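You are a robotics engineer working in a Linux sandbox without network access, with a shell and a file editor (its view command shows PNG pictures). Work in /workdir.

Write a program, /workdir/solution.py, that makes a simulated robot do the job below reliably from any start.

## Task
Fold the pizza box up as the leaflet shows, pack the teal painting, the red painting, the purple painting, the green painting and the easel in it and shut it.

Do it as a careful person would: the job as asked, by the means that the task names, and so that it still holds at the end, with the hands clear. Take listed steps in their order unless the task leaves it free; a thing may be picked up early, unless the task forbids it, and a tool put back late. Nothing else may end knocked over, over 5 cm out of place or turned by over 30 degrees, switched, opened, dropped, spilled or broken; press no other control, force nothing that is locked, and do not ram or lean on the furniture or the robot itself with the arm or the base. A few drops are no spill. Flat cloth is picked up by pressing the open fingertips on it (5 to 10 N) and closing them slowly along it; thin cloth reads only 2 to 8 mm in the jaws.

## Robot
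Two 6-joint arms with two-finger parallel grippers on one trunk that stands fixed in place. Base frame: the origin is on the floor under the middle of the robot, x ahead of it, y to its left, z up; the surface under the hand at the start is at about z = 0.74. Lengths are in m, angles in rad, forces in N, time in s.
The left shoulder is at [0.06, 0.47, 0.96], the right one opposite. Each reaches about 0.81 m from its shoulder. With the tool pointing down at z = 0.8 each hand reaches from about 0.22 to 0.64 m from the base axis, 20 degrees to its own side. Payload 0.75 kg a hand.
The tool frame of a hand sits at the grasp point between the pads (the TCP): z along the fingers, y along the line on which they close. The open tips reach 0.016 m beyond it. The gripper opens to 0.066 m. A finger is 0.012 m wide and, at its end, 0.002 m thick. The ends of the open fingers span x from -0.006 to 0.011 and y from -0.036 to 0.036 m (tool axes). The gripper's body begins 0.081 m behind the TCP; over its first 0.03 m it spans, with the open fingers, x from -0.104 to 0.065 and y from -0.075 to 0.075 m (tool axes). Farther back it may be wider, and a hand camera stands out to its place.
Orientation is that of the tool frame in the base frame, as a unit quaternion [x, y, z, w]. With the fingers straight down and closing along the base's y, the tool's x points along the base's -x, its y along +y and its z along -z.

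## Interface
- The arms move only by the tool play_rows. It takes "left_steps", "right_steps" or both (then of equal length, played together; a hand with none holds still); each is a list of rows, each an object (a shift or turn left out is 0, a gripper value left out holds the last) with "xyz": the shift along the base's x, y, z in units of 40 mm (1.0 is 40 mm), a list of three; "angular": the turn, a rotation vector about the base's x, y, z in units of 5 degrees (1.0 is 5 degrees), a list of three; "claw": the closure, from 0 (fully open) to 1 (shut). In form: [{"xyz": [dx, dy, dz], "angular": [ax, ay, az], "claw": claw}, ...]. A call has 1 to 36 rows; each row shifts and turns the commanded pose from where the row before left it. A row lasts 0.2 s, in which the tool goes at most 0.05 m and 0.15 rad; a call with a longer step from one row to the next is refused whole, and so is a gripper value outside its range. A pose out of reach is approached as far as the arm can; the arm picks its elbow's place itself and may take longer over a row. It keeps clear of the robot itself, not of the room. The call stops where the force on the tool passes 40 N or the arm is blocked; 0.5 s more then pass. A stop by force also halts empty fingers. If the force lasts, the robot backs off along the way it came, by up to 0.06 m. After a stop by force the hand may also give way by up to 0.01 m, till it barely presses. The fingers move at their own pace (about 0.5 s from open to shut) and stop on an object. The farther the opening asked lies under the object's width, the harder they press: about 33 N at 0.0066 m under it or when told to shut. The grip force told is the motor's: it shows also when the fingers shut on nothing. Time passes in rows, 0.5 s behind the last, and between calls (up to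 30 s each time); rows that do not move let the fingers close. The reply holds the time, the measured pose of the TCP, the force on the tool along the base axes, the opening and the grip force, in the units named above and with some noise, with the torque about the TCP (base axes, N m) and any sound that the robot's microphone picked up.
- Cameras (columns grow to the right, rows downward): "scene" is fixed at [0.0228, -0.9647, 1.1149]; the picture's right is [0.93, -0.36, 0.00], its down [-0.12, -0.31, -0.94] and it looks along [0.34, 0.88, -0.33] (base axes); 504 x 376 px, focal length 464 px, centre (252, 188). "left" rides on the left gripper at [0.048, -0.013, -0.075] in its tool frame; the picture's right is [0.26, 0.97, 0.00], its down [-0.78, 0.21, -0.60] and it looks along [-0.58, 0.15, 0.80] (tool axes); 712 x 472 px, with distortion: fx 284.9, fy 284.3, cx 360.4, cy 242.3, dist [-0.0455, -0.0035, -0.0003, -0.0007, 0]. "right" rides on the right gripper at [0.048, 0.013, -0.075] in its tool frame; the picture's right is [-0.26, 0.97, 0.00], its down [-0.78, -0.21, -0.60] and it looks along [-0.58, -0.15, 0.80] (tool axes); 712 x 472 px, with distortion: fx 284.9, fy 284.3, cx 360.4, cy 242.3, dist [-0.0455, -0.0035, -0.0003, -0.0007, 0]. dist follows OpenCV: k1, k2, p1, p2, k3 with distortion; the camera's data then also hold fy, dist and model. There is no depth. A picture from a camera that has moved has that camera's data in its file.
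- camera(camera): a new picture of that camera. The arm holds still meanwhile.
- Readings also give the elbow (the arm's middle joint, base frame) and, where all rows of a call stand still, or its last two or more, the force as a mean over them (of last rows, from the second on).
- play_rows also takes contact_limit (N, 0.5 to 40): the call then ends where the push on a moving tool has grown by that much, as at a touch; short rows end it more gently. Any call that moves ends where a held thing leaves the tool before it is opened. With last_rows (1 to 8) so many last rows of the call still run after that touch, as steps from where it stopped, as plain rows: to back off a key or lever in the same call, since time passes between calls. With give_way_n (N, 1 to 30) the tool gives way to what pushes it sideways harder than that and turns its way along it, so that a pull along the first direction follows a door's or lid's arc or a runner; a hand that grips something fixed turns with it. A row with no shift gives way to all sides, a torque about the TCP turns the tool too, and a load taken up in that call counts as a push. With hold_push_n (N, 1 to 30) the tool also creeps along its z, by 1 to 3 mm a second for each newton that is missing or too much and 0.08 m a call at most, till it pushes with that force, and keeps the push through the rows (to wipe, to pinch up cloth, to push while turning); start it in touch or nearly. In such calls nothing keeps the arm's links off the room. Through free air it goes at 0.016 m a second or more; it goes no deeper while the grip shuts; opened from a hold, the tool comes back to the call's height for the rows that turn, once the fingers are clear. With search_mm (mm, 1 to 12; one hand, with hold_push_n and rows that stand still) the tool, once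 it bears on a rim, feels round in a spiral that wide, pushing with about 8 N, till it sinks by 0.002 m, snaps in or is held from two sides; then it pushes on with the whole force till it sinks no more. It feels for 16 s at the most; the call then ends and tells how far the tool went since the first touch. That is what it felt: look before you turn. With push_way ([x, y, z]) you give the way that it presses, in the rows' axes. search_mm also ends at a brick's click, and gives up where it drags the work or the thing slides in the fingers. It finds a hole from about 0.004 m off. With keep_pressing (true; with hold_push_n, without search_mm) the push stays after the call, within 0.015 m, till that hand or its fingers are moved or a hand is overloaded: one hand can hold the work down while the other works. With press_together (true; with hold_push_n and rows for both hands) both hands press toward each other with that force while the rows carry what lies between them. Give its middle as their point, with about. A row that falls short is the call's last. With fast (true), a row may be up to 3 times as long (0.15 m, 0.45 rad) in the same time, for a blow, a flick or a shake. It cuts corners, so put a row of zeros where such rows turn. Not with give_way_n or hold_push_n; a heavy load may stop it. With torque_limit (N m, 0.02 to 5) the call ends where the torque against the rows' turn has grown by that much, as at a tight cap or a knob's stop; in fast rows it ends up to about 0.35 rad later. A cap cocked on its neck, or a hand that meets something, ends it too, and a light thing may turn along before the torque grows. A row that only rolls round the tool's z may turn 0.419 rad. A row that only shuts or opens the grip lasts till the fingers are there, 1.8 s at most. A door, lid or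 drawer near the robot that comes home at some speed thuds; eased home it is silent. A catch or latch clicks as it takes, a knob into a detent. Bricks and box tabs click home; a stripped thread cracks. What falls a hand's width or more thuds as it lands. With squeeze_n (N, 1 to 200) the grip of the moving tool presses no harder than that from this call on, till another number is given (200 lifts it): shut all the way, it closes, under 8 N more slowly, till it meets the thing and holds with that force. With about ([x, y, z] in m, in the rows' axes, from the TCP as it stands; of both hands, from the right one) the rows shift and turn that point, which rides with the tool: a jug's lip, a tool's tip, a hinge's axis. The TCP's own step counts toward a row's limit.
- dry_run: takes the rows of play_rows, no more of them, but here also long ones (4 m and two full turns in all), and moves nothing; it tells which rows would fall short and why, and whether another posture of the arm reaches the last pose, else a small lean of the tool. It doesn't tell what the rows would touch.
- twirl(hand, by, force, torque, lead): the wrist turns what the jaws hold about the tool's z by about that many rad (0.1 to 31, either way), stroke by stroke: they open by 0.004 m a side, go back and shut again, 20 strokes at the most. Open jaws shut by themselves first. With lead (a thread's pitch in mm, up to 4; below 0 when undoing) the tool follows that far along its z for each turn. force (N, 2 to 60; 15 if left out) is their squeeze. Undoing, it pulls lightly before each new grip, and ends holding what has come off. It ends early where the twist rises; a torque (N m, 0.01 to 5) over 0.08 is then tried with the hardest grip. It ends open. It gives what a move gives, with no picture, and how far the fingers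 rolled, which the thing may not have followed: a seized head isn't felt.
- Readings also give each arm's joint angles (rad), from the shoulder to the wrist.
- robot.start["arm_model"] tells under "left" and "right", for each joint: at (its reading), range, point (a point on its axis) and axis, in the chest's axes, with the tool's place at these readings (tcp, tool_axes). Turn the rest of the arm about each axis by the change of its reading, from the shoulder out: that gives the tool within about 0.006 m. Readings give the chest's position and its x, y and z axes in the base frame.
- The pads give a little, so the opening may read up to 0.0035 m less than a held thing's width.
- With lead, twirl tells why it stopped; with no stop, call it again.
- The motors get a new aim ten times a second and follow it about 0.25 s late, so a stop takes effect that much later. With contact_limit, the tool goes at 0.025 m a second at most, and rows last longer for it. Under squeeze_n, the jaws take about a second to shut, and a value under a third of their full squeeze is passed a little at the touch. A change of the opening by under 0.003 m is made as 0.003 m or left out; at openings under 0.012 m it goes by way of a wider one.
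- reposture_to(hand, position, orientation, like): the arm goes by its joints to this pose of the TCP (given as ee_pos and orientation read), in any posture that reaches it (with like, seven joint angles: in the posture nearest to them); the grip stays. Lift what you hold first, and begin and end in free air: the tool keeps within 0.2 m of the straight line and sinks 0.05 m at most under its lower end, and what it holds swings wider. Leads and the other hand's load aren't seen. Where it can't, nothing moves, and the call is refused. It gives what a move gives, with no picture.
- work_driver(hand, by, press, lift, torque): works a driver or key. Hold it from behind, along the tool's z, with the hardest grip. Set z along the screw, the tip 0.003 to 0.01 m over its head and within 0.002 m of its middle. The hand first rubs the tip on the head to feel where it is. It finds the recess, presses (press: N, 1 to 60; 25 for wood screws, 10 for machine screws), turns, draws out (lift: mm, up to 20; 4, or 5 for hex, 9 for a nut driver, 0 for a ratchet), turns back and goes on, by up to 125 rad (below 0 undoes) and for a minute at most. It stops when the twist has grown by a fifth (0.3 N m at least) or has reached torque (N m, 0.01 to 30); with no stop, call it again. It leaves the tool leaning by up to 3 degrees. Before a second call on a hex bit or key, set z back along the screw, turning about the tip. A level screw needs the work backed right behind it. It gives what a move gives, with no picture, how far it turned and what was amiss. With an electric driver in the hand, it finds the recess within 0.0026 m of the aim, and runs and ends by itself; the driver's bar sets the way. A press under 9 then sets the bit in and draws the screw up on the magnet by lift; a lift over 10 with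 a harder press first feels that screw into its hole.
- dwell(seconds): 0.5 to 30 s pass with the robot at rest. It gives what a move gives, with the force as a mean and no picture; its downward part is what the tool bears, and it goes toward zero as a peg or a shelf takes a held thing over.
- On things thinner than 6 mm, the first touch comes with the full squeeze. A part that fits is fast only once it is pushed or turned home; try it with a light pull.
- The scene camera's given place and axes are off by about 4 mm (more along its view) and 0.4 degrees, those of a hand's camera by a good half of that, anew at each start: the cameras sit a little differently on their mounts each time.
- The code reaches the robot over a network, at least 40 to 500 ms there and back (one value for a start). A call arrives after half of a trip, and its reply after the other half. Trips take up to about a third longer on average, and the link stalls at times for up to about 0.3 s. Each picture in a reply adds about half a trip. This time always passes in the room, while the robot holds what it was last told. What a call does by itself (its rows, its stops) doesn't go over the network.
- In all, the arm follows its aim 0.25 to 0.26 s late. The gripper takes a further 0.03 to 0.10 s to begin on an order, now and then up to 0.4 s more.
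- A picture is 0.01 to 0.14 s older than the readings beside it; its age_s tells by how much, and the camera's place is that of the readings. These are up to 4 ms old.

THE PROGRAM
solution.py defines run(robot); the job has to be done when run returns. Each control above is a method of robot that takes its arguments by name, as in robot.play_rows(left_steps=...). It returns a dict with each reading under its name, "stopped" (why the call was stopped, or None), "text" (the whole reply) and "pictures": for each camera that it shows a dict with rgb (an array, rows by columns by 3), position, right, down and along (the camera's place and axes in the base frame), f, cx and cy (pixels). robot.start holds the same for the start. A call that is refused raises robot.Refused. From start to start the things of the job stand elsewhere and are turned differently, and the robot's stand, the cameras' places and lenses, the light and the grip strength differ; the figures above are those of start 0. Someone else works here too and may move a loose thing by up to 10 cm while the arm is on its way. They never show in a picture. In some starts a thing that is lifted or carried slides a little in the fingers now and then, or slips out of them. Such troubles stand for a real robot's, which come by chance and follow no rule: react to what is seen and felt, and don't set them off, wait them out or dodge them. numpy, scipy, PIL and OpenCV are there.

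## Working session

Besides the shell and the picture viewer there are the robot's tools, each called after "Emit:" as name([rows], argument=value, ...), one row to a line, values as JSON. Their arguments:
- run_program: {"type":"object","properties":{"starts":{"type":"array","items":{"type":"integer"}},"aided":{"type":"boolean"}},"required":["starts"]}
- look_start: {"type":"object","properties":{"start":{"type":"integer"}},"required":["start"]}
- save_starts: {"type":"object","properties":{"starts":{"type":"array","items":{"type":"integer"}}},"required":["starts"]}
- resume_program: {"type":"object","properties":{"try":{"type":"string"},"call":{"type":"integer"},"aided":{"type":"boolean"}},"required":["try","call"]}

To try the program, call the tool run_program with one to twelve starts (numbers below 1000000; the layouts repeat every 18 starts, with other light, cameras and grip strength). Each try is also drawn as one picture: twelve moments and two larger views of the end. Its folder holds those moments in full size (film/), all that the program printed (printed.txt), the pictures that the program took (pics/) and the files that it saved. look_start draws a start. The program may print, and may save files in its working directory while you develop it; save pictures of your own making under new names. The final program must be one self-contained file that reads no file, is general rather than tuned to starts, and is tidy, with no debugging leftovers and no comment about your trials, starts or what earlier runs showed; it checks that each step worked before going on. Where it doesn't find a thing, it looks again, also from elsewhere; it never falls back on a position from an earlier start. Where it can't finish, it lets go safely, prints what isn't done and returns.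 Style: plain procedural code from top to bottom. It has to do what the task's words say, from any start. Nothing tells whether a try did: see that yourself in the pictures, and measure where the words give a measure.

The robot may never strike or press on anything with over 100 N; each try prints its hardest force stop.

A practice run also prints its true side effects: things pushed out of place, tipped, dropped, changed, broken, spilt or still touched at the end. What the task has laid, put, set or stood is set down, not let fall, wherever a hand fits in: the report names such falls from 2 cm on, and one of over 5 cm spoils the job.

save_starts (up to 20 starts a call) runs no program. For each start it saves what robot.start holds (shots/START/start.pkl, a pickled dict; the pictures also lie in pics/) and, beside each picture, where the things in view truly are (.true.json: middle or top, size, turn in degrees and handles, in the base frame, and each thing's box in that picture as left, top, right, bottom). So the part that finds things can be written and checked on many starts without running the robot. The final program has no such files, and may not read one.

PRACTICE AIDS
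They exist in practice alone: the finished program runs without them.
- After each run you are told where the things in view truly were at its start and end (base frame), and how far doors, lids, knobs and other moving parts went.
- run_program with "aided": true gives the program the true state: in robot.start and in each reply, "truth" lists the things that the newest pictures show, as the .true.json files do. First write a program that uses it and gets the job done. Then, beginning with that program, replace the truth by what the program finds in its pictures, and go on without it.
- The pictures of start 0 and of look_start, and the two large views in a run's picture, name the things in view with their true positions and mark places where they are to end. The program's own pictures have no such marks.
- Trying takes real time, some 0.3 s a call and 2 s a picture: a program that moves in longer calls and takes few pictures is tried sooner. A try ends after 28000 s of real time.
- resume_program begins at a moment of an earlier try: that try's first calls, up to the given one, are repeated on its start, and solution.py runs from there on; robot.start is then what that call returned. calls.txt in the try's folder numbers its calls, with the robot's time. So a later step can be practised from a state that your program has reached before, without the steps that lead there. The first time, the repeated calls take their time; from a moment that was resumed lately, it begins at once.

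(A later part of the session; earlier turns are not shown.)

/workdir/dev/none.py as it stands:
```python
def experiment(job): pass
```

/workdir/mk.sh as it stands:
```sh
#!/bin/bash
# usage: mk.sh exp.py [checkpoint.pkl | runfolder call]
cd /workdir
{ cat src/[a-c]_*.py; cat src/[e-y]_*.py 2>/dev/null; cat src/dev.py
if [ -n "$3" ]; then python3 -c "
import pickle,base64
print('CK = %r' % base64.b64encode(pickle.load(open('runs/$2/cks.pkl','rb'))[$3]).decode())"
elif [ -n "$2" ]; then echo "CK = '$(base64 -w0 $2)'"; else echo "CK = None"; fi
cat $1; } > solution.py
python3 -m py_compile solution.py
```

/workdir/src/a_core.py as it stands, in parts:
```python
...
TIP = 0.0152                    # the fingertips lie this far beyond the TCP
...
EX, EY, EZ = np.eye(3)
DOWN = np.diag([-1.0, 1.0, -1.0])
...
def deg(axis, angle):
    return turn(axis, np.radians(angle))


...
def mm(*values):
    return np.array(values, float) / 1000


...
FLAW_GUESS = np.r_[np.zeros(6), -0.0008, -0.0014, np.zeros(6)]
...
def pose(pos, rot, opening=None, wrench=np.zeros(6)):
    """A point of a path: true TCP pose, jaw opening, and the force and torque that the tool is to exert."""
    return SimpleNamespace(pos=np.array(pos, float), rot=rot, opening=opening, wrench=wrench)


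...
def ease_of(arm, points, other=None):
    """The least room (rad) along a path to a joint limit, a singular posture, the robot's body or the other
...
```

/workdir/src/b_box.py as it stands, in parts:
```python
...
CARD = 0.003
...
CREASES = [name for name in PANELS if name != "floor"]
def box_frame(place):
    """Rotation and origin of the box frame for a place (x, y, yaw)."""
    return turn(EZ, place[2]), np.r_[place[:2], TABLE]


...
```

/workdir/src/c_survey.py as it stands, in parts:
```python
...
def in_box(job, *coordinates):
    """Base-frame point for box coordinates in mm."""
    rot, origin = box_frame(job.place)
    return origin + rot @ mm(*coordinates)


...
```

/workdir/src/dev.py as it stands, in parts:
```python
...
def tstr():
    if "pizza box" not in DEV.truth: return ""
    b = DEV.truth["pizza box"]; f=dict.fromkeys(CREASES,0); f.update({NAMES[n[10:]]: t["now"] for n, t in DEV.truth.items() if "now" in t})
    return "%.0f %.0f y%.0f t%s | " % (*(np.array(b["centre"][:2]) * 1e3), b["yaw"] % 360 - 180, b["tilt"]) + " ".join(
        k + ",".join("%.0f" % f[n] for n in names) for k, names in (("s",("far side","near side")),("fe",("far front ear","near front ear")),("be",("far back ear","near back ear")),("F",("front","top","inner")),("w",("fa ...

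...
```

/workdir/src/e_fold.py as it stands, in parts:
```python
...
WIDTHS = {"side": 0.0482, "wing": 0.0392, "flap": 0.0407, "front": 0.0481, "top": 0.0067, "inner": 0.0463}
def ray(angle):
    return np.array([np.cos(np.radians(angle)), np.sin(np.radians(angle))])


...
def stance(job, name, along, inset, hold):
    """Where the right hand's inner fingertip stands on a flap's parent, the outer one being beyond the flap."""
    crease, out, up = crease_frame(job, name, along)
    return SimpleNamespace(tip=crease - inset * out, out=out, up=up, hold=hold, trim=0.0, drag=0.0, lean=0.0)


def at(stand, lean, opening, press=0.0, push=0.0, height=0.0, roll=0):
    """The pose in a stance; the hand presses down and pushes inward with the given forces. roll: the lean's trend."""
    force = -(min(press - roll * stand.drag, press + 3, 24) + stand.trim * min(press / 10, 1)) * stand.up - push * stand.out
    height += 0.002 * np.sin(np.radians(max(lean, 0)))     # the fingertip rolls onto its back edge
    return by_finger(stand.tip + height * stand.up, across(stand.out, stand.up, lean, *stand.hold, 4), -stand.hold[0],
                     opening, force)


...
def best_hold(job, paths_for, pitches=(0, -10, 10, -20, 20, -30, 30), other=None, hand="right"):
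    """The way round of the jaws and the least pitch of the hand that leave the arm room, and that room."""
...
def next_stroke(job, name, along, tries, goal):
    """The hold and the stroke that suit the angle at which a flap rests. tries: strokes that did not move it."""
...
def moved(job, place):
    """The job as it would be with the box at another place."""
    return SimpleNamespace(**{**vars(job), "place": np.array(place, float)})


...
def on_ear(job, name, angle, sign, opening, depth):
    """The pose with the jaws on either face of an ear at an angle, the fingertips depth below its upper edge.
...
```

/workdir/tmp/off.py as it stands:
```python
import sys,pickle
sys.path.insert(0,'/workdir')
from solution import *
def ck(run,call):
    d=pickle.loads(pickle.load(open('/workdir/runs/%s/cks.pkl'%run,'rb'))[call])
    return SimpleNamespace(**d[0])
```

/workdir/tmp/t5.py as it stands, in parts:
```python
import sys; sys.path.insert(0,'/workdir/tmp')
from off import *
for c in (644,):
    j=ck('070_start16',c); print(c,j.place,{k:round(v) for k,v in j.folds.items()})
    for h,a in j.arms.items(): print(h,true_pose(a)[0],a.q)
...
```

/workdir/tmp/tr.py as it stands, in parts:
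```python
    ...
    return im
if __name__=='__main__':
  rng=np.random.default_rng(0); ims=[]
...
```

Emit:
resume_program(try="078_start16", call=653, aided=true)

```text
start 16: the program ran to its end; ended at 1983 s after 33 calls; force stops 0; side effects: none; picture: runs/079_start16/film.png
truly, at the start (base frame, m): pizza box middle [0.383, -0.211, 0.741], turned -171.0 degrees; teal painting middle [0.462, 0.14, 0.757], turned -74.0 degrees; pizza box inside top [0.384, -0.213, 0.743], turned -171.0 degrees; red painting middle [0.487, 0.054, 0.757], turned -73.0 degrees; purple painting middle [0.553, 0.167, 0.757], turned -75.0 degrees; green painting middle [0.579, 0.081, 0.757], turned -72.0 degrees; easel middle [0.657, 0.151, 0.758], turned -74.0 degrees; pizza box front wall middle [0.366, -0.097, 0.741], turned to -0.0 degrees (shut 90.0, open 0.0); pizza box wall top middle [0.362, -0.07, 0.741], turned to -0.0 degrees (shut 90.0, open 0.0); pizza box left side middle [0.503, -0.193, 0.741], turned to 0.0 degrees (shut 90.0, open 0.0); pizza box right side middle [0.264, -0.23, 0.741], turned to 0.0 degrees (shut 90.0, open 0.0); pizza box inner wall middle [0.358, -0.043, 0.741], turned to 0.0 degrees (shut 90.0, open 0.0); pizza box back wall middle [0.401, -0.326, 0.741], turned to -0.0 degrees (shut 90.0, open 0.0); pizza box left front ear middle [0.485, -0.077, 0.741], turned to -0.0 degrees (shut 90.0, open 0.0); pizza box right front ear middle [0.246, -0.114, 0.741], turned to -0.0 degrees (shut 90.0, open 0.0); pizza box left back ear middle [0.52, -0.307, 0.741], turned to 0.0 degrees (shut 90.0, open 0.0)
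truly, at the end (base frame, m): pizza box middle [0.353, -0.177, 0.742], turned -178.0 degrees; teal painting middle [0.462, 0.14, 0.757], turned -74.0 degrees; pizza box inside top [0.353, -0.179, 0.743], turned -178.0 degrees; red painting middle [0.487, 0.054, 0.757], turned -73.0 degrees; purple painting middle [0.553, 0.167, 0.757], turned -75.0 degrees; green painting middle [0.579, 0.081, 0.757], turned -72.0 degrees; easel middle [0.657, 0.151, 0.758], turned -74.0 degrees; pizza box back wall middle [0.356, -0.27, 0.766], turned to 87.5 degrees (shut 90.0, open 0.0); pizza box wall top middle [0.35, -0.089, 0.79], turned to 89.6 degrees (shut 90.0, open 0.0); pizza box right back ear middle [0.286, -0.268, 0.766], turned to 89.5 degrees (shut 90.0, open 0.0); pizza box lid middle [0.353, -0.184, 0.786], turned to 94.6 degrees (shut 90.0, open 0.0); pizza box inner wall middle [0.35, -0.093, 0.766], turned to 89.5 degrees (shut 90.0, open 0.0); pizza box front wall middle [0.35, -0.086, 0.766], turned to 89.4 degrees (shut 90.0, open 0.0); pizza box lid flap middle [0.35, -0.097, 0.763], turned to 85.1 degrees (shut 90.0, open 0.0); pizza box right lid wing middle [0.262, -0.185, 0.767], turned to 94.1 degrees (shut 90.0, open 0.0); pizza box left lid wing middle [0.444, -0.179, 0.767], turned to 92.2 degrees (shut 90.0, open 0.0)
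truly, parts that move: pizza box front wall turns from 90 (shut) to 0 (open) degrees: -0 at the start, -0 to 89.4 on the way, 89.4 at the end; pizza box wall top turns from 90 (shut) to 0 (open) degrees: -0 at the start, -0 to 89.7 on the way, 89.6 at the end; pizza box left side turns from 90 (shut) to 0 (open) degrees: 0 at the start, 0 to 89.6 on the way, 89.6 at the end; pizza box right side turns from 90 (shut) to 0 (open) degrees: 0 at the start, 0 to 89.6 on the way, 89.6 at the end; pizza box inner wall turns from 90 (shut) to 0 (open) degrees: 0 at the start, 0 to 90 on the way, 89.5 at the end; pizza box back wall turns from 90 (shut) to 0 (open) degrees: -0 at the start, -0 to 90.5 on the way, 87.5 at the end; pizza box left front ear turns from 90 (shut) to 0 (open) degrees: -0 at the start, -0 to -0 on the way, -0 at the end; pizza box right front ear turns from 90 (shut) to 0 (open) degrees: -0 at the start, -0 to -0 on the way, -0 at the end
left (-1, 0) 0.30473185563257876
660 anchor [1 85 51.7][1 85 51.7] op0 gf26 F[-0 0 16] 352 -186 y1 t0 | be85,85 w93,95,54 L37,2
push (-1, 0) 0.42413138988865484
670 ready b90 a151 f54 rho19 gap13.5 c [ 83.9 141. ] e [ 97.7 118.4] B [-95.7  33.6] FL [10.1  0.7] FR [-0.1  3.9] box [-0.1  1.7] t 0
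671 155/57 b90 a156 f61 rho16 gap0.8 c [ 82.7 111.4] e [100.5  94.8] B [-94.8  33.3] FL [-0.3  4.6] FR [-2.2  2.3] box [0.2 0.8] t 0
672 158/82 b86 a160 f78 rho16 gap0.3 c [79.1 96.5] e [90.5 74.8] B [-97.   33.7] FL [12.5  4. ] FR [-4.4  0.5] box [1.  2.7] t 0
673 160/96 b85 a156 f104 rho26 gap0.2 c [69.  94.8] e [69.9 80.4] B [-98.1  34.9] FL [7.7 4.1] FR [-3.5 -1.8] box [2.1 3.8] t 0
674 162/102 b85 a158 f111 rho26 gap0.5 c [68.  89.2] e [66.4 74.8] B [-97.9  35.1] FL [8.2 4.5] FR [-4.5 -1.4] box [2.8 3.7] t 0
675 167/102 b86 a164 f116 rho26 gap-0.4 c [68.7 70.6] e [65.1 56.8] B [-97.7  35.2] FL [5.9 5. ] FR [-4.4 -1.9] box [2.3 3.7] t 0
676 172/101 b86 a169 f122 rho25 gap-0.6 c [68.2 59.7] e [61.9 45.5] B [-97.4  35.4] FL [3.  4.9] FR [-4.3 -2. ] box [2.  4.3] t 1
677 173/100 b87 a172 f120 rho24 gap-0.9 c [69.9 52.1] e [63.  36.6] B [-97.1  35.7] FL [-0.8  1.7] FR [-2.  -0.8] box [-0.6  6.6] t 0
678 held b90 a175 f126 rho19 gap-0.8 c [72.9 48.2] e [61.3 30.2] B [-100.    33.6] FL [2.4 0.5] FR [-5.4 14.4] box [-0.   6.5] t 0
679 let go b88 a182 f85 rho-19 gap9.5 c [90.3 62.8] e [82.3  2.2] B [-104.6   30.9] FL [-10.8  -5.1] FR [1.2 8.7] box [ 0.6 10.5] t 0
681 pressed b87 a182 f85 rho-5 gap-20.8 c [60.7 46.5] e [82.2  2.2] B [-104.4   31. ] FL [ 6.5 18.3] FR [-0.1  9.2] box [0.8 6.3] t 0
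684 off b88 a182 f85 rho-102 gap-15.9 c [ 61.  144.2] e [82.3  2.5] B [-136.3  111.2] FL [-2. -6.] FR [ 0.8 -4.8] box [0.9 6.1] t 0
686 end [-2 -136 112.9][-2 -73 130.9] op66 gf0 F[2 0 -3] 353 -177 y2 t0 | be90,90 w92,94,85 L88,95
```

```bash
cd /workdir; for r in 053 054 055 056; do echo "## $r"; cut -c1-190 runs/${r}_start16/printed.txt; done; cat dev/x25.py | head -40
```

```text
## 053
322 hold tilt 35 [76 175 7.5][76 175 7.5] op0 gf26 F[7 -9 16] 410 -239 y3 t0 | s82,81 fe83,-4 be83,83
325 pinch 1 0.19 [-93 117 32.3][-101 117 32.3] op8 gf0 F[1 1 -5] 410 -239 y3 t0 | s82,83 fe83,6 be83,83
327 turned [-80 62 33.0][-78 63 33.0] op2 gf33 F[5 7 0] 410 -238 y3 t0 | s82,90 fe83,145 be83,83 F-1,-0,0
329 off [-64 79 88.5][-67 103 88.4] op24 gf0 F[0 1 -6] 411 -239 y4 t0 | s82,81 fe83,83 be83,83
angle 0.2
338 down [1 132 3.1][1 197 -0.2] op66 gf0 F[6 4 9] 411 -238 y4 t0 | s82,81 fe83,83 be83,83
341 roll 0 [-1 136 2.5][0 191 2.4] op55 gf9 F[10 12 20] 411 -238 y4 t0 | s82,81 fe83,83 be83,83 F-0,2,2
342 roll 7 [-1 136 2.4][-0 190 8.3] op55 gf8 F[9 11 23] 411 -238 y4 t0 | s82,81 fe83,83 be83,83 F-0,5,5
343 roll 16 [-0 136 2.7][0 188 17.0] op54 gf9 F[9 11 24] 411 -238 y4 t0 | s82,81 fe83,83 be83,83 F-0,11,10
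344 roll 25 [-0 136 2.8][-0 184 24.7] op53 gf7 F[10 10 22] 411 -238 y4 t0 | s82,81 fe83,83 be83,83 F-0,16,15
345 roll 34 [-0 136 2.8][0 180 31.7] op53 gf5 F[2 3 26] 411 -238 y4 t0 | s82,81 fe83,83 be83,83 F-0,25,15
348 up [-2 132 44.6][-0 196 57.0] op66 gf0 F[7 5 -5] 410 -241 y4 t0 | s82,81 fe83,83 be83,83 F-0,9,1
angle 10.2
355 down [-0 130 3.1][-0 195 -0.3] op65 gf0 F[3 3 8] 410 -241 y4 t0 | s82,81 fe83,83 be83,83 F-0,9,1
358 roll 2 [-3 131 2.3][-3 190 3.9] op58 gf6 F[9 12 18] 410 -241 y4 t0 | s82,81 fe83,83 be83,83 F-0,12,3
359 roll 11 [-2 131 2.6][-2 188 12.6] op58 gf6 F[11 12 21] 410 -241 y4 t0 | s82,81 fe83,83 be83,83 F-0,18,8
360 roll 21 [-3 131 2.7][-2 184 22.2] op57 gf6 F[7 7 25] 410 -241 y4 t0 | s82,81 fe83,83 be83,83 F-0,25,13
361 roll 32 [-2 131 2.8][-2 178 31.2] op55 gf6 F[3 4 26] 410 -241 y4 t0 | s82,81 fe83,83 be83,83 F-0,37,14
364 up [-3 133 50.4][-3 198 62.5] op66 gf0 F[5 6 -5] 408 -246 y5 t0 | s82,81 fe83,83 be83,83 F-0,16,1
angle 16.4
CHECKPOINT pried call 366 t 1185 408 -246 y5 t0 | s82,81 fe83,83 be83,83 F-0,16,1
## 054
369 hold tilt 20 [-32 -29 3.3][-32 -29 3.3] op0 gf26 F[3 1 21] 408 -246 y5 t0 | s82,81 fe83,83 be83,83 F0,16,1
[190.9  15. ]
-0.08057211493906927 -0.08057211493906927
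374 start [-62 202 5.9][-62 202 5.9] op0 gf26 F[2 -5 -6] 408 -246 y5 t0 | s82,81 fe83,83 be83,83 F0,16,1
375 p [-60 183 34.3][-60 183 34.3] op0 gf26 F[0 3 -2] 409 -250 y4 t0 | s82,81 fe83,83 be83,83 F0,36,11
376 p [-59 165 57.1][-59 165 57.1] op0 gf26 F[-3 9 -1] 409 -250 y4 t0 | s82,81 fe83,83 be83,83 F17,39,11
377 p [-56 136 78.7][-56 136 78.7] op0 gf25 F[-5 13 2] 409 -250 y4 t0 | s82,81 fe83,83 be83,83 F43,37,10
378 p [-57 106 80.6][-57 106 80.6] op0 gf26 F[-4 14 2] 409 -250 y4 t0 | s82,80 fe83,84 be83,83 F67,33,8
379 p [-58 81 78.1][-58 81 78.1] op0 gf25 F[-5 16 3] 409 -250 y4 t0 | s81,80 fe83,89 be83,83 F86,32,7
380 p [-58 67 71.3][-58 67 71.3] op0 gf26 F[-5 14 7] 409 -250 y4 t0 | s81,80 fe83,102 be83,83 F92,43,9
381 p [-58 63 63.9][-58 63 63.9] op0 gf26 F[-7 18 13] 409 -250 y4 t0 | s81,81 fe83,106 be83,83 F93,56,14
382 p [-56 60 60.2][-56 60 60.2] op0 gf26 F[-3 9 21] 409 -250 y4 t0 | s82,82 fe83,107 be83,83 F92,53,31
383 anchor off [-57 60 58.7][-57 60 58.7] op0 gf25 F[-4 8 19] 409 -250 y4 t0 | s82,84 fe107,107 be83,83 F92,55,35
[(np.float64(0.04472465220880073), 1, 0), (np.float64(-0.06887494563265445), 1, -10), (np.float64(0.11306369267600203), 1, 10), (np.float64(-0.36603110748778783), -1, 0), (np.float64(-0.1461
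385 above [39 55 54.4][42 112 51.5] op56 gf0 F[1 1 3] 409 -250 y4 t0 | s85,85 fe108,107 be83,83 F92,59,35
386 215 [33 54 23.3][30 93 27.1] op39 gf2 F[8 9 2] 402 -235 y-4 t0 | s88,88 fe93,93 be82,83 F91,82,54
387 left off [33 54 22.9][30 93 26.8] op39 gf3 F[5 5 1] 400 -235 y-5 t0 | s89,89 fe93,93 be82,83 F90,83,53
388 235 [33 66 17.6][31 95 22.4] op29 gf2 F[1 1 5] 403 -243 y-4 t0 | s90,90 fe90,90 be82,83 F89,94,60
389 250 [33 69 17.7][31 93 21.7] op25 gf14 F[-9 -9 12] 404 -242 y-4 t0 | s90,90 fe91,91 be82,83 F90,94,63
390 262 [33 71 17.8][31 93 21.4] op22 gf19 F[-5 -6 15] 404 -242 y-4 t0 | s90,90 fe90,90 be82,83 F90,84,78
391 271 [32 82 17.6][32 93 19.6] op12 gf14 F[-4 -6 14] 405 -243 y-4 t0 | s89,89 fe90,90 be82,83 F90,69,110
392 shut [32 83 17.0][32 93 18.6] op10 gf31 F[-4 -5 14] 406 -243 y-3 t0 | s89,89 fe90,90 be82,83 F90,74,106
CHECKPOINT shut call 392 t 1244 406 -243 y-3 t0 | s89,89 fe90,90 be82,83 F90,74,106
## 055
0.13620734991434108
397 above [-48 82 59.5][-48 82 59.5] op0 gf26 F[-4 7 2] 406 -243 y-3 t0 | s89,89 fe90,90 be82,83 F90,74,106
398 f4 [-49 83 57.1][-49 83 57.1] op0 gf26 F[0 -2 6] 406 -243 y-3 t0 | s89,89 fe90,90 be82,83 F90,74,106
399 f8 [-49 83 56.7][-49 83 56.7] op0 gf26 F[-3 7 8] 406 -243 y-3 t0 | s89,89 fe90,90 be82,83 F90,74,106
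400 f12 [-49 83 56.6][-49 83 56.6] op0 gf26 F[1 -4 13] 406 -243 y-3 t0 | s89,89 fe90,90 be82,83 F90,74,106
401 f16 [-49 83 56.5][-49 83 56.5] op0 gf26 F[4 -8 20] 406 -243 y-3 t0 | s89,89 fe90,90 be82,83 F90,75,106
402 f20 [-49 84 56.4][-49 84 56.4] op0 gf26 F[-4 5 24] 406 -243 y-3 t0 | s89,89 fe90,90 be82,83 F90,75,105
403 f24 [-49 84 56.4][-49 84 56.4] op0 gf26 F[-1 4 27] 406 -243 y-3 t0 | s89,89 fe90,90 be82,83 F90,76,104
404 left off [32 83 16.6][32 93 18.3] op10 gf32 F[-2 -2 13] 406 -243 y-3 t0 | s89,89 fe90,90 be82,83 F90,77,104
405 open [30 80 13.7][30 94 16.0] op14 gf0 F[1 1 -6] 406 -244 y-3 t0 | s89,89 fe90,90 be82,83 F90,77,102
406 open [30 77 13.6][30 98 16.8] op20 gf0 F[7 5 -4] 406 -244 y-3 t0 | s89,89 fe90,90 be82,83 F90,77,102
407 open [31 72 13.3][30 102 18.2] op30 gf0 F[8 6 -4] 406 -244 y-3 t0 | s89,89 fe90,90 be82,83 F90,77,102
408 open [32 65 12.2][30 110 19.5] op45 gf0 F[4 3 -6] 406 -244 y-3 t0 | s89,89 fe90,90 be82,83 F90,77,102
409 off [33 66 90.7][32 110 98.0] op45 gf0 F[1 1 -6] 406 -244 y-3 t0 | s89,89 fe90,90 be82,83 F90,77,102
CHECKPOINT hem call 409 t 1267 406 -244 y-3 t0 | s89,89 fe90,90 be82,83 F90,77,102
## 056
0.5
413 above [-0 86 58.3][-0 86 58.3] op0 gf22 F[-5 -7 2] 406 -244 y-3 t0 | s89,89 fe90,90 be82,83 F90,77,102
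414 f4 [-2 85 52.1][-2 85 52.1] op0 gf23 F[-1 -1 7] 406 -244 y-3 t0 | s89,89 fe90,90 be82,83 F90,78,102
  TXT 415 heard: click, click
415 f10 [-2 85 51.8][-2 85 51.8] op0 gf23 F[0 1 10] 406 -244 y-3 t0 | s89,89 fe90,90 be82,83 F90,80,99
416 f16 [-2 85 51.4][-2 85 51.4] op0 gf23 F[-1 -3 16] 406 -244 y-3 t0 | s89,89 fe90,91 be82,83 F90,81,98
417 f22 [-2 84 50.5][-2 84 50.5] op0 gf23 F[2 4 25] 406 -244 y-3 t0 | s89,89 fe90,91 be82,83 F90,86,93
418 f28 [-2 84 50.0][-2 84 50.0] op0 gf22 F[-1 -2 28] 406 -244 y-3 t0 | s89,89 fe90,91 be82,83 F91,89,90
419 f32 [-2 84 49.9][-2 84 49.9] op0 gf22 F[1 1 36] 406 -244 y-3 t0 | s89,89 fe90,91 be82,83 F91,89,90
420 dw [-1 84 50.1][-1 84 50.1] op0 gf23 F[1 1 39] 405 -244 y-3 t0 | s89,89 fe90,91 be82,83 F90,89,90
time_s: 1290.6
left_ee_pos: [0.3263, 0.4243, 1.0184]
left_orientation: [-0.006, 1.0, 0.001, -0.012]
left_ft_force: [3.3, 0.1, -0.6]
left_mean force: [3.54, -0.97, 0.06]
left_torque: [0.01, -0.05, -0.02]
left_opening: 0.0
left_finger_force: 25.6
left_joint angles: [0.169, -0.265, 0.0, 1.993, 0.002, 1.44, 0.18]
left_elbow: [0.0391, 0.4739, 1.2651]
right_ee_pos: [0.4016, -0.1497, 0.8069]
right_orientation: [-0.66, 0.74, -0.083, 0.103]
right_ft_force: [1.3, 1.1, 38.6]
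right_mean force: [1.21, 0.74, 37.23]
right_torque: [-0.06, -0.15, 0.03]
right_opening: 0.0
right_finger_force: 23.1
right_joint angles: [0.831, 0.513, 0.0, 1.754, -0.288, 0.705, -0.422]
right_elbow: [0.1941, -0.323, 1.192]
chest position: [-0.0005, 0.0001, 0.9601]
chest axes: [[1.0, 0.0, 0.0005], [0.0, 1.0, -0.0002], [-0.0005, 0.0002, 1.0]]
stops so far: 2, the hardest at 51 N
421 off [-0 84 88.0][-0 84 88.0] op0 gf23 F[1 1 -6] 405 -245 y-3 t0 | s89,89 fe90,90 be82,83 F89,89,90
def experiment(job):
    DEV.max_stops=1
    job.place, job.folds = gauged(job)
    L, Rr = job.arms['left'], job.arms['right']
    tip=in_box(job,-50,85.5,53)
    def point(h,f=0): return leaning(L,tip+h*EZ,35,force=-f*EZ)
    print(ease_of(L,[point(0.03),point(0)],balls_of(Rr,true_joints(Rr))))
    move(job,'left',point(0.03)); move(job,'left',point(0.005),step=0.012); settle(job,'left',point(0.005)); say2(job,'above','left')
    for f in (4,8,12,16,20,24):
        move(job,'left',point(0,f),step=0.004,free=False); say2(job,'f%d'%f,'left')
    lift_off(job,'left',0.04); say2(job,'left off')
    pos,rot=true_pose(Rr)
    for o in (0.014,0.02,0.03,0.045):
        play(job,{'right':[pose(pos,rot,o)]*2},free=False); say2(job,'open')
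    lift_off(job,'right',0.08); say2(job,'off')
    checkpoint(job,'hem')
```

```bash
cd /workdir; for r in 049 050 051 052 057 058; do echo "## $r"; cut -c1-170 runs/${r}_start16/printed.txt | head -50; done
```

```text
## 049
288 hold tilt 10 [-33 -24 2.8][-33 -24 2.8] op0 gf26 F[1 -0 22] 420 -238 y2 t0 | F0 T5 I12 e72,66 s73,74
[190.6  15.6] 0.10006767463129017
-0.0670558910299106
292 start [-57 203 5.8][-57 203 5.8] op0 gf26 F[5 -5 -9] 420 -238 y2 t0 | F-0 T5 I12 e72,66 s73,74
293 under [-55 198 8.8][-55 198 8.8] op0 gf26 F[-11 18 10] 421 -242 y1 t0 | F-0 T5 I12 e72,66 s73,74
294 p [-55 198 11.5][-55 198 11.5] op0 gf26 F[-1 5 -5] 421 -242 y0 t0 | F-0 T6 I14 e72,66 s73,74
295 p [-55 186 34.8][-55 186 34.8] op0 gf26 F[-1 5 -4] 421 -242 y0 t0 | F5 T15 I25 e72,66 s73,74
296 p [-54 164 63.6][-54 164 63.6] op0 gf26 F[-3 10 0] 421 -242 y0 t0 | F25 T17 I26 e72,66 s73,74
297 p [-57 131 81.0][-57 131 81.0] op0 gf26 F[-5 13 1] 421 -242 y0 t0 | F53 T15 I22 e72,72 s72,69
298 p [-57 100 85.4][-57 100 85.4] op0 gf26 F[-6 15 3] 421 -242 y0 t0 | F75 T13 I21 e72,83 s70,69
299 p [-61 81 87.8][-61 81 87.8] op0 gf26 F[-4 14 4] 421 -242 y0 t0 | F86 T13 I20 e72,89 s70,69
300 p [-61 75 71.4][-61 75 71.4] op0 gf25 F[-6 14 7] 421 -242 y0 t0 | F96 T15 I22 e72,105 s70,69
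301 p [-61 65 66.6][-61 65 66.6] op0 gf25 F[-4 11 11] 421 -242 y0 t0 | F102 T22 I24 e72,131 s67,68
302 p [-61 61 61.9][-61 61 61.9] op0 gf26 F[-4 7 16] 421 -242 y0 t0 | F103 T36 I25 e72,135 s67,67
303 p [-61 59 60.5][-61 59 60.5] op0 gf25 F[-6 12 22] 421 -242 y0 t0 | F105 T39 I24 e72,142 s67,68
CHECKPOINT over call 303 t 780 421 -242 y0 t0 | F105 T39 I24 e72,142 s67,68
## 050
-- near side 130 30 box 426 -242 742 yaw 1 tilt 0 | fs=73 ns=75
220 down [-49 0 2.2][-113 -0 2.4] op64 gf2 F[6 6 14] 426 -242 741 yaw 1 | ffe=-1 fs=73 ns=75
222 hook 130 op 37.5 [-49 0 2.8][-77 1 27.0] op37 gf0 F[-7 -4 28] 425 -242 741 yaw 1 | ffe=-1 fs=73 ns=129
224 up [-43 1 60.9][-105 1 77.2] op64 gf0 F[-0 1 -5] 426 -242 742 yaw 1 | ffe=-1 fs=73 ns=76
-- near side 130 90 box 426 -242 742 yaw 1 tilt 0 | fs=73 ns=76
229 down [-48 0 2.1][-112 1 2.0] op64 gf2 F[4 4 21] 426 -242 741 yaw 1 | ffe=-1 fs=73 ns=76
233 hook 130 op 37.5 [-50 0 3.0][-77 1 27.1] op37 gf0 F[-4 -2 26] 428 -240 741 yaw 2 | ffe=-1 fs=73 ns=128
235 up [-43 1 63.1][-107 3 80.1] op66 gf0 F[0 0 -6] 428 -240 742 yaw 2 | ffe=-1 fs=73 ns=76
-- near side 140 30 box 428 -240 742 yaw 2 tilt 0 | fs=73 ns=76
241 down [-50 -1 2.4][-112 -1 2.9] op62 gf2 F[4 2 16] 428 -240 741 yaw 2 | ffe=-1 fs=73 ns=76
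243 hook 140 op 31.6 [-52 -0 3.0][-75 -0 23.9] op31 gf0 F[-9 -4 26] 428 -239 741 yaw 2 | ffe=-1 fs=73 ns=134
245 up [-47 3 65.1][-110 4 82.5] op66 gf0 F[2 0 -6] 428 -239 742 yaw 2 | ffe=-1 fs=73 ns=77
-- far side 140 4 box 428 -239 742 yaw 2 tilt 0 | fbe=-1 ffe=-1 fs=73 ns=77
250 down [113 0 2.3][47 0 2.0] op66 gf0 F[0 -1 21] 428 -239 741 yaw 2 | fbe=-1 ffe=-1 fs=73 ns=77
252 hook 140 op 31.6 [72 -0 23.7][49 -0 2.8] op32 gf0 F[1 -2 20] 429 -239 741 yaw 2 | fbe=-6 ffe=-6 fs=137 ns=77
254 up [104 -0 77.7][42 -0 61.1] op64 gf0 F[8 3 -6] 427 -240 742 yaw 2 | fbe=-1 ffe=-1 fs=80 ns=77
-- far side 140 30 box 427 -240 742 yaw 2 tilt 0 | fbe=-1 ffe=-1 fs=80 ns=77
261 down [108 -1 2.4][48 -1 2.4] op59 gf0 F[-4 -2 17] 427 -240 741 yaw 2 | fbe=-1 ffe=-1 fs=80 ns=77
263 hook 140 op 31.6 [74 -1 23.6][50 -1 2.5] op32 gf0 F[2 -1 21] 427 -240 741 yaw 2 | fbe=-2 ffe=-2 fs=135 ns=77
265 up [108 0 80.9][45 -1 63.9] op66 gf0 F[7 3 -7] 424 -241 742 yaw 2 | fbe=-1 ffe=-1 fs=80 ns=77
-- far side 148 10 box 424 -241 742 yaw 2 tilt 0 | fbe=-1 ffe=-1 fs=80 ns=77
270 down [106 -1 2.1][47 -1 2.2] op59 gf0 F[-2 -1 18] 424 -241 741 yaw 2 | fbe=-1 ffe=-1 fs=80 ns=77
  STOP 271 stopped in row 25 (right hand): the held thing left the tool; the commanded pose is now th
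272 hook 148 op 26.8 [75 -1 24.6][55 -1 6.3] op27 gf1 F[1 0 3] 422 -241 741 yaw 2 | fbe=-2 ffe=-2 fs=133 ns=77
  STOP 273 stopped in row 5 (right hand): the force on the tool passed its limit at 46 N (the reading
275 up [116 -2 72.3][52 -2 56.1] op66 gf0 F[8 3 -5] 413 -243 742 yaw 3 | fbe=-4 ffe=-4 fs=82 ns=77
277 later [115 -1 76.7][52 -1 60.3] op66 gf0 F[4 2 -2] 413 -243 742 yaw 3 | fbe=-4 ffe=-4 fs=82 ns=77
## 051
282 down [-50 1 2.2][-112 0 2.4] op62 gf2 F[3 1 15] 413 -243 y3 t0 | s82,77 fe-4,-0 be-4,-0
  STOP 283 stopped in row 25 (right hand): the held thing left the tool; the commanded pose is now th
284 hook 147 op 27.4 [-52 1 4.0][-73 1 22.7] op28 gf2 F[3 1 3] 413 -243 y3 t0 | s82,139 fe-4,-9 be-4,-0
286 up [-44 2 59.1][-107 2 75.6] op65 gf0 F[-0 1 -7] 413 -243 y3 t0 | s82,80 fe-4,-4 be-4,-0
290 hold tilt 35 [-49 168 7.0][-49 168 7.0] op0 gf26 F[2 -4 17] 413 -243 y3 t0 | s82,80 fe-4,-4 be-4,-0
293 pinch -1 0.27 [93 118 29.0][102 117 28.9] op9 gf0 F[-1 -2 2] 413 -242 y3 t0 | s83,80 fe4,-4 be-4,-0
295 turned [80 61 30.7][79 63 30.7] op2 gf33 F[-5 -3 0] 412 -243 y3 t0 | s90,80 fe145,-4 be-4,-0 F-2,1,1 L-1,0
297 off [66 80 85.4][69 104 85.3] op24 gf0 F[1 1 -6] 412 -243 y3 t0 | s82,80 fe83,-4 be-4,-0 F-1,1,1
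301 pinch -1 0.50 [103 -118 30.6][95 -119 30.6] op8 gf0 F[-4 -0 3] 412 -242 y3 t0 | s84,80 fe83,-4 be4,-0 F-1,0,1
303 turned [80 -65 31.0][81 -64 31.0] op2 gf33 F[-6 -4 3] 412 -242 y3 t0 | s90,80 fe83,-4 be144,-0
305 off [69 -104 86.7][66 -80 86.7] op24 gf0 F[2 1 -6] 412 -242 y3 t0 | s82,80 fe83,-4 be83,-0
309 pinch 1 0.40 [-102 -118 32.1][-94 -119 32.1] op8 gf0 F[-6 -2 2] 412 -242 y3 t0 | s82,82 fe83,-4 be83,-0
311 turned [-79 -65 32.5][-81 -64 32.5] op2 gf33 F[6 2 -5] 412 -242 y3 t0 | s82,90 fe83,-4 be83,-0
313 off [-67 -104 88.3][-64 -81 88.2] op24 gf0 F[2 -0 -6] 412 -242 y3 t0 | s82,81 fe83,-4 be83,-0
318 hold tilt 35 [52 167 7.4][52 167 7.4] op0 gf26 F[5 -8 15] 411 -240 y3 t0 | s82,81 fe83,-4 be83,84
FAILED the near front ear is out of reach
## 052
322 hold tilt 35 [50 174 7.4][50 174 7.4] op0 gf26 F[1 -1 17] 410 -238 y3 t0 | s82,81 fe83,-4 be83,84
FAILED the near front ear is out of reach
## 057
-- far wing (-1, 20)
428 down [135 -240 1.1][70 -245 4.4] op66 gf0 F[-4 -0 7] 405 -245 y-3 t0 | s89,89 fe90,90 be82,83 F89,89,90
431 roll 0 [132 -240 3.1][73 -244 2.9] op60 gf7 F[12 1 20] 402 -244 y-3 t0 | s89,89 fe90,90 be82,83 F89,89,90 w4,0,0
432 roll 7 [131 -240 10.3][73 -244 3.1] op59 gf10 F[13 2 23] 402 -244 y-3 t0 | s89,89 fe90,90 be82,83 F89,89,90 w14,0,0
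433 roll 16 [115 -241 14.5][72 -244 3.4] op44 gf0 F[4 2 24] 402 -244 y-3 t0 | s89,89 fe90,90 be82,83 F89,89,90
435 up [137 -230 50.0][72 -235 47.5] op66 gf0 F[2 0 -6] 401 -244 y-3 t0 | s89,89 fe90,90 be82,83 F89,89,90
442 down [137 -240 1.0][71 -244 4.3] op66 gf0 F[3 1 5] 401 -244 y-3 t0 | s89,89 fe90,90 be82,83 F89,89,90
445 roll 0 [132 -241 3.2][75 -244 2.9] op58 gf6 F[11 1 21] 398 -243 y-4 t0 | s89,89 fe90,90 be82,83 F89,89,90 w4,0,0
446 roll 7 [131 -240 9.6][74 -244 3.2] op57 gf10 F[13 1 19] 398 -243 y-4 t0 | s89,89 fe90,90 be82,83 F89,89,90 w12,0,0
447 roll 16 [116 -241 13.7][74 -244 3.2] op44 gf0 F[1 2 28] 398 -243 y-4 t0 | s89,89 fe90,90 be82,83 F89,89,90
449 up [140 -231 51.3][74 -236 48.8] op66 gf0 F[2 -0 -6] 398 -243 y-4 t0 | s89,89 fe90,90 be82,83 F89,89,90
FAILED no progress
## 058
far wing (-1, 20)
427 down [137 -240 0.9][72 -244 3.9] op65 gf0 F[4 2 10] 405 -245 y-3 t0 | s89,89 fe90,90 be82,83 F89,89,90
430 roll 0 [132 -240 3.3][73 -243 2.9] op59 gf9 F[14 1 17] 403 -244 y-3 t0 | s89,89 fe90,90 be82,83 F89,89,90 w4,0,0
431 roll 7 [131 -239 9.8][73 -243 3.2] op59 gf12 F[16 2 20] 403 -244 y-3 t0 | s89,89 fe90,90 be82,83 F89,89,90 w13,0,0
432 roll 16 [116 -240 14.1][73 -244 3.2] op45 gf0 F[4 1 29] 403 -244 y-3 t0 | s89,89 fe90,90 be82,83 F89,89,90
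434 up [136 -230 50.8][70 -235 48.8] op66 gf0 F[1 -1 -6] 403 -244 y-4 t0 | s89,89 fe90,90 be82,83 F89,89,90
near wing (1, 30)
439 down [-71 -243 5.7][-137 -239 2.7] op66 gf0 F[4 4 13] 403 -244 y-4 t0 | s89,89 fe90,90 be82,83 F89,89,90
  STOP 441 stopped in row 4 (right hand): the force on the tool passed its limit at 43 N (the reading
  STOP 442 stopped in row 3 (right hand): the force on the tool passed its limit at 48 N (the reading
442 roll 0 [-75 -242 5.2][-133 -239 2.9] op58 gf7 F[-2 2 7] 402 -244 y-4 t0 | s89,89 fe90,90 be82,83 F89,89,90
444 up [-73 -232 47.5][-139 -227 46.6] op66 gf0 F[0 -1 -8] 403 -244 y-4 t0 | s89,89 fe90,90 be82,83 F89,89,90
flap (-1, 0)
451 down [1 -359 -0.3][0 -293 2.9] op66 gf0 F[-1 0 3] 403 -244 y-4 t0 | s89,89 fe90,90 be82,83 F89,89,90
454 roll 0 [-1 -353 2.2][-1 -295 1.7] op58 gf10 F[7 -3 22] 403 -240 y-4 t0 | s89,89 fe90,90 be82,83 F89,89,90 w0,0,5
455 roll 7 [-1 -352 8.3][-1 -295 1.4] op57 gf13 F[6 -4 32] 403 -240 y-4 t0 | s89,89 fe90,90 be82,83 F89,89,90 w0,0,15
456 roll 16 [-1 -349 16.8][-1 -295 1.8] op56 gf13 F[1 -3 24] 403 -240 y-4 t0 | s89,89 fe90,90 be82,83 F89,89,90 w0,0,27
457 roll 25 [-1 -345 23.6][-1 -295 1.6] op54 gf11 F[-4 -3 31] 403 -240 y-4 t0 | s89,89 fe90,90 be82,83 F89,89,90 w0,0,40
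458 roll 34 [-1 -339 29.7][-1 -295 1.9] op52 gf7 F[-8 -6 34] 403 -240 y-4 t0 | s89,89 fe90,90 be82,83 F89,89,90 w0,0,52
461 up [1 -364 61.5][0 -299 48.5] op66 gf0 F[0 -1 -6] 404 -237 y-4 t0 | s89,89 fe90,90 be82,83 F89,89,90 w0,0,20
```

```bash
cd /workdir; cat > src/f_hem.py <<'EOF'


# ---------------------------------------------------------------- the front wall

def on_inner(front, top, inner, reach):
    """(y, z) in the box frame of a point on the inner wall's outer face, reach from its crease."""
    angles = np.cumsum([front, top, inner])
    return (mm(91.5, 1.5) + WIDTHS["front"] * ray(angles[0]) + WIDTHS["top"] * ray(angles[1]) + reach * ray(angles[2])
            + CARD / 2 * ray(angles[2] - 90))


def nudge(job, rot, point, way, force):
    """The left hand's pose with its shut fingertips at (y, z) in the box frame, pushing toward the angle way."""
    push = box_frame(job.place)[0] @ np.r_[0, ray(way)]
    lever = rot @ [0.004 + 0.006 * np.clip(push @ rot[:, 0] / 0.3, -1, 1), 0, TIP]
    return pose(in_box(job, -60, *(1000 * point)) - lever, rot, 0.0, np.r_[force * push, np.cross(lever, force * push)])


def plough(job, heading, tilt):
    """The left hand's way to the inner wall's edge, and on from there: it gets under the edge, pushes the front wall up
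    and lays the inner wall over the ears."""
    rot = deg(EZ, np.degrees(job.place[2]) - 90 + heading) @ deg(EY, -tilt) @ DOWN
    rest = np.array([job.folds["top"], job.folds["inner"]])
    bent, inner = rest * [1.35, 1.3] + [8, 7], rest[1] * 1.6 + 12

    def nose(front, folds, depth, ahead):
        return on_inner(front, *folds, WIDTHS["inner"]) - depth * ray(max(front + sum(folds), 72)) - [ahead, 0]

    edge = on_inner(0, *rest, WIDTHS["inner"])
    way = [nudge(job, rot, np.array([edge[0] + gap, z]), 180, 0)
           for gap, z in ((0.03, 0.07), (0.012, 0.02), (0.006, max(edge[1] - 0.004, 0.009)))]
    path = [nudge(job, rot, nose(0, rest + t * (bent - rest), 0.004, 0.001 + 0.001 * t), 180, 2) for t in np.linspace(0, 1, 4)]
    path += [nudge(job, rot, nose(front, bent, np.interp(front, [0, 20, 70], [0.004, 0.008, 0.02]),
                                  np.interp(front, [0, 60], [0.002, 0])), max(front + sum(bent) + 90, 162), 3)
             for front in range(3, 91, 3)]
    path += [nudge(job, rot, on_inner(90, top, inner, 0.026), min(190 + top + inner, 270), min(4 + (top - bent[0]) / 2, 9))
             for top in np.r_[np.arange(bent[0], 90, 4), 90]]
    return way, path + [nudge(job, rot, on_inner(90, 90, angle, 0.026), 270, 11) for angle in np.linspace(inner, max(inner, 20), 3)]


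def plough_hold(job):
    """The left hand's heading and tilt that leave its arm the most room, and that room."""
    options = []
    for tilt in (40, 45):
        for heading in (10, 20, 0, 30):
            way, path = plough(job, heading, tilt)
            options.append((ease_of(job.arms["left"], way + path[::4] + path[-1:]), (heading, tilt)))
            if options[-1][0] > 0.1:
                return options[-1][::-1]
    return max(options)[::-1]


def straddle(job, hold, angle, gap, press, height=0.0):
    """The right hand's pose with one fingertip on the inner wall, which has turned by angle in all, and the other
    finger before the front wall."""
    tip, lean = on_inner(90, 90, angle - 180, 0.036), np.interp(angle, [190, 225], [-3, 10])
    stand, span = stance(job, "front", 45, 0, hold), mm(93, 50) - tip
    stand.tip = in_box(job, 45, *(1000 * tip))
    opening = max(span @ ray(lean) - 0.087 * max(span @ ray(lean + 90), 0), span[0] / ray(lean)[0]) + gap
    return at(stand, lean, opening, press, height=height)


def straddle_hold(job, other=None):
    return best_hold(job, lambda hold: [straddle(job, hold, 190, 0.012, 0, 0.04), straddle(job, hold, 215, 0, 0),
                                        straddle(job, hold, 270, 0, 0)], (10, 0, 20), other)
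EOF
cat > tmp/feas.py <<'EOF'
import sys; sys.path.insert(0,'/workdir/tmp')
from off import *
job=ck('070_start16',644)
for a in job.arms.values(): a.flaw=FLAW_GUESS.copy()
def J(place,**f):
    j=moved(job,place); j.folds=dict.fromkeys(CREASES,0.0); j.folds.update({k.replace('_',' '):v for k,v in f.items()}); return j
def flap_room(place,name,along,angles=(0,10,30,60)):
    r=[]
    for a in angles:
        j=J(place); j.folds[name]=a; hold,room,_=next_stroke(j,name,along,0,140); r.append(room)
        if room<0: break
    return min(r)
def ears(place):
    j=J(place,far_side=82,near_side=82); r=[]
    for name in ('far front ear','far back ear','near back ear','near front ear'):
        r.append(max(ease_of(j.arms['right'],[on_ear(j,name,0,s,0,-0.04)]+[on_ear(j,name,a,s,0,0.016) for a in np.linspace(0,145,5)]) for s in (1,-1)))
    return min(r)
def hem(place):
    j=J(place,far_side=82,near_side=82,top=16,inner=1); return min(plough_hold(j)[1],straddle_hold(j)[1])
def show(f,xs,ys,yaws):
    for yaw in yaws:
        print('yaw',yaw,' y:',*['%5d'%y for y in ys])
        for x in xs: print('   x %d '%x,*['%5.2f'%max(f(np.array([x/1e3,y/1e3,np.radians(yaw)])),-0.99) for y in ys])
if __name__=='__main__':
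    w=sys.argv[1]; xs=range(340,441,20); ys=range(-340,-139,40); yaws=(-15,0,15)
    f={'far':lambda p:flap_room(p,'far side',0),'near':lambda p:flap_room(p,'near side',0),'ears':ears,'hem':hem,'top':lambda p:flap_room(p,'top',0,(0,10)),
       'fw':lambda p:flap_room(p,'far wing',-225),'nw':lambda p:flap_room(p,'near wing',-225),'flap':lambda p:flap_room(p,'flap',0,(0,10,30))}[w]
    print('##',w); show(f,xs,ys,yaws)
EOF
./mk.sh dev/none.py; (for w in far near ears hem; do python3 tmp/feas.py $w; done) > tmp/f1.txt & (for w in top fw nw flap; do python3 tmp/feas.py $w; done) > tmp/f2.txt; wait; paste tmp/f1.txt tmp/f2.txt | column -t -s$'\t'
```

```text
bash: column: command not found
```

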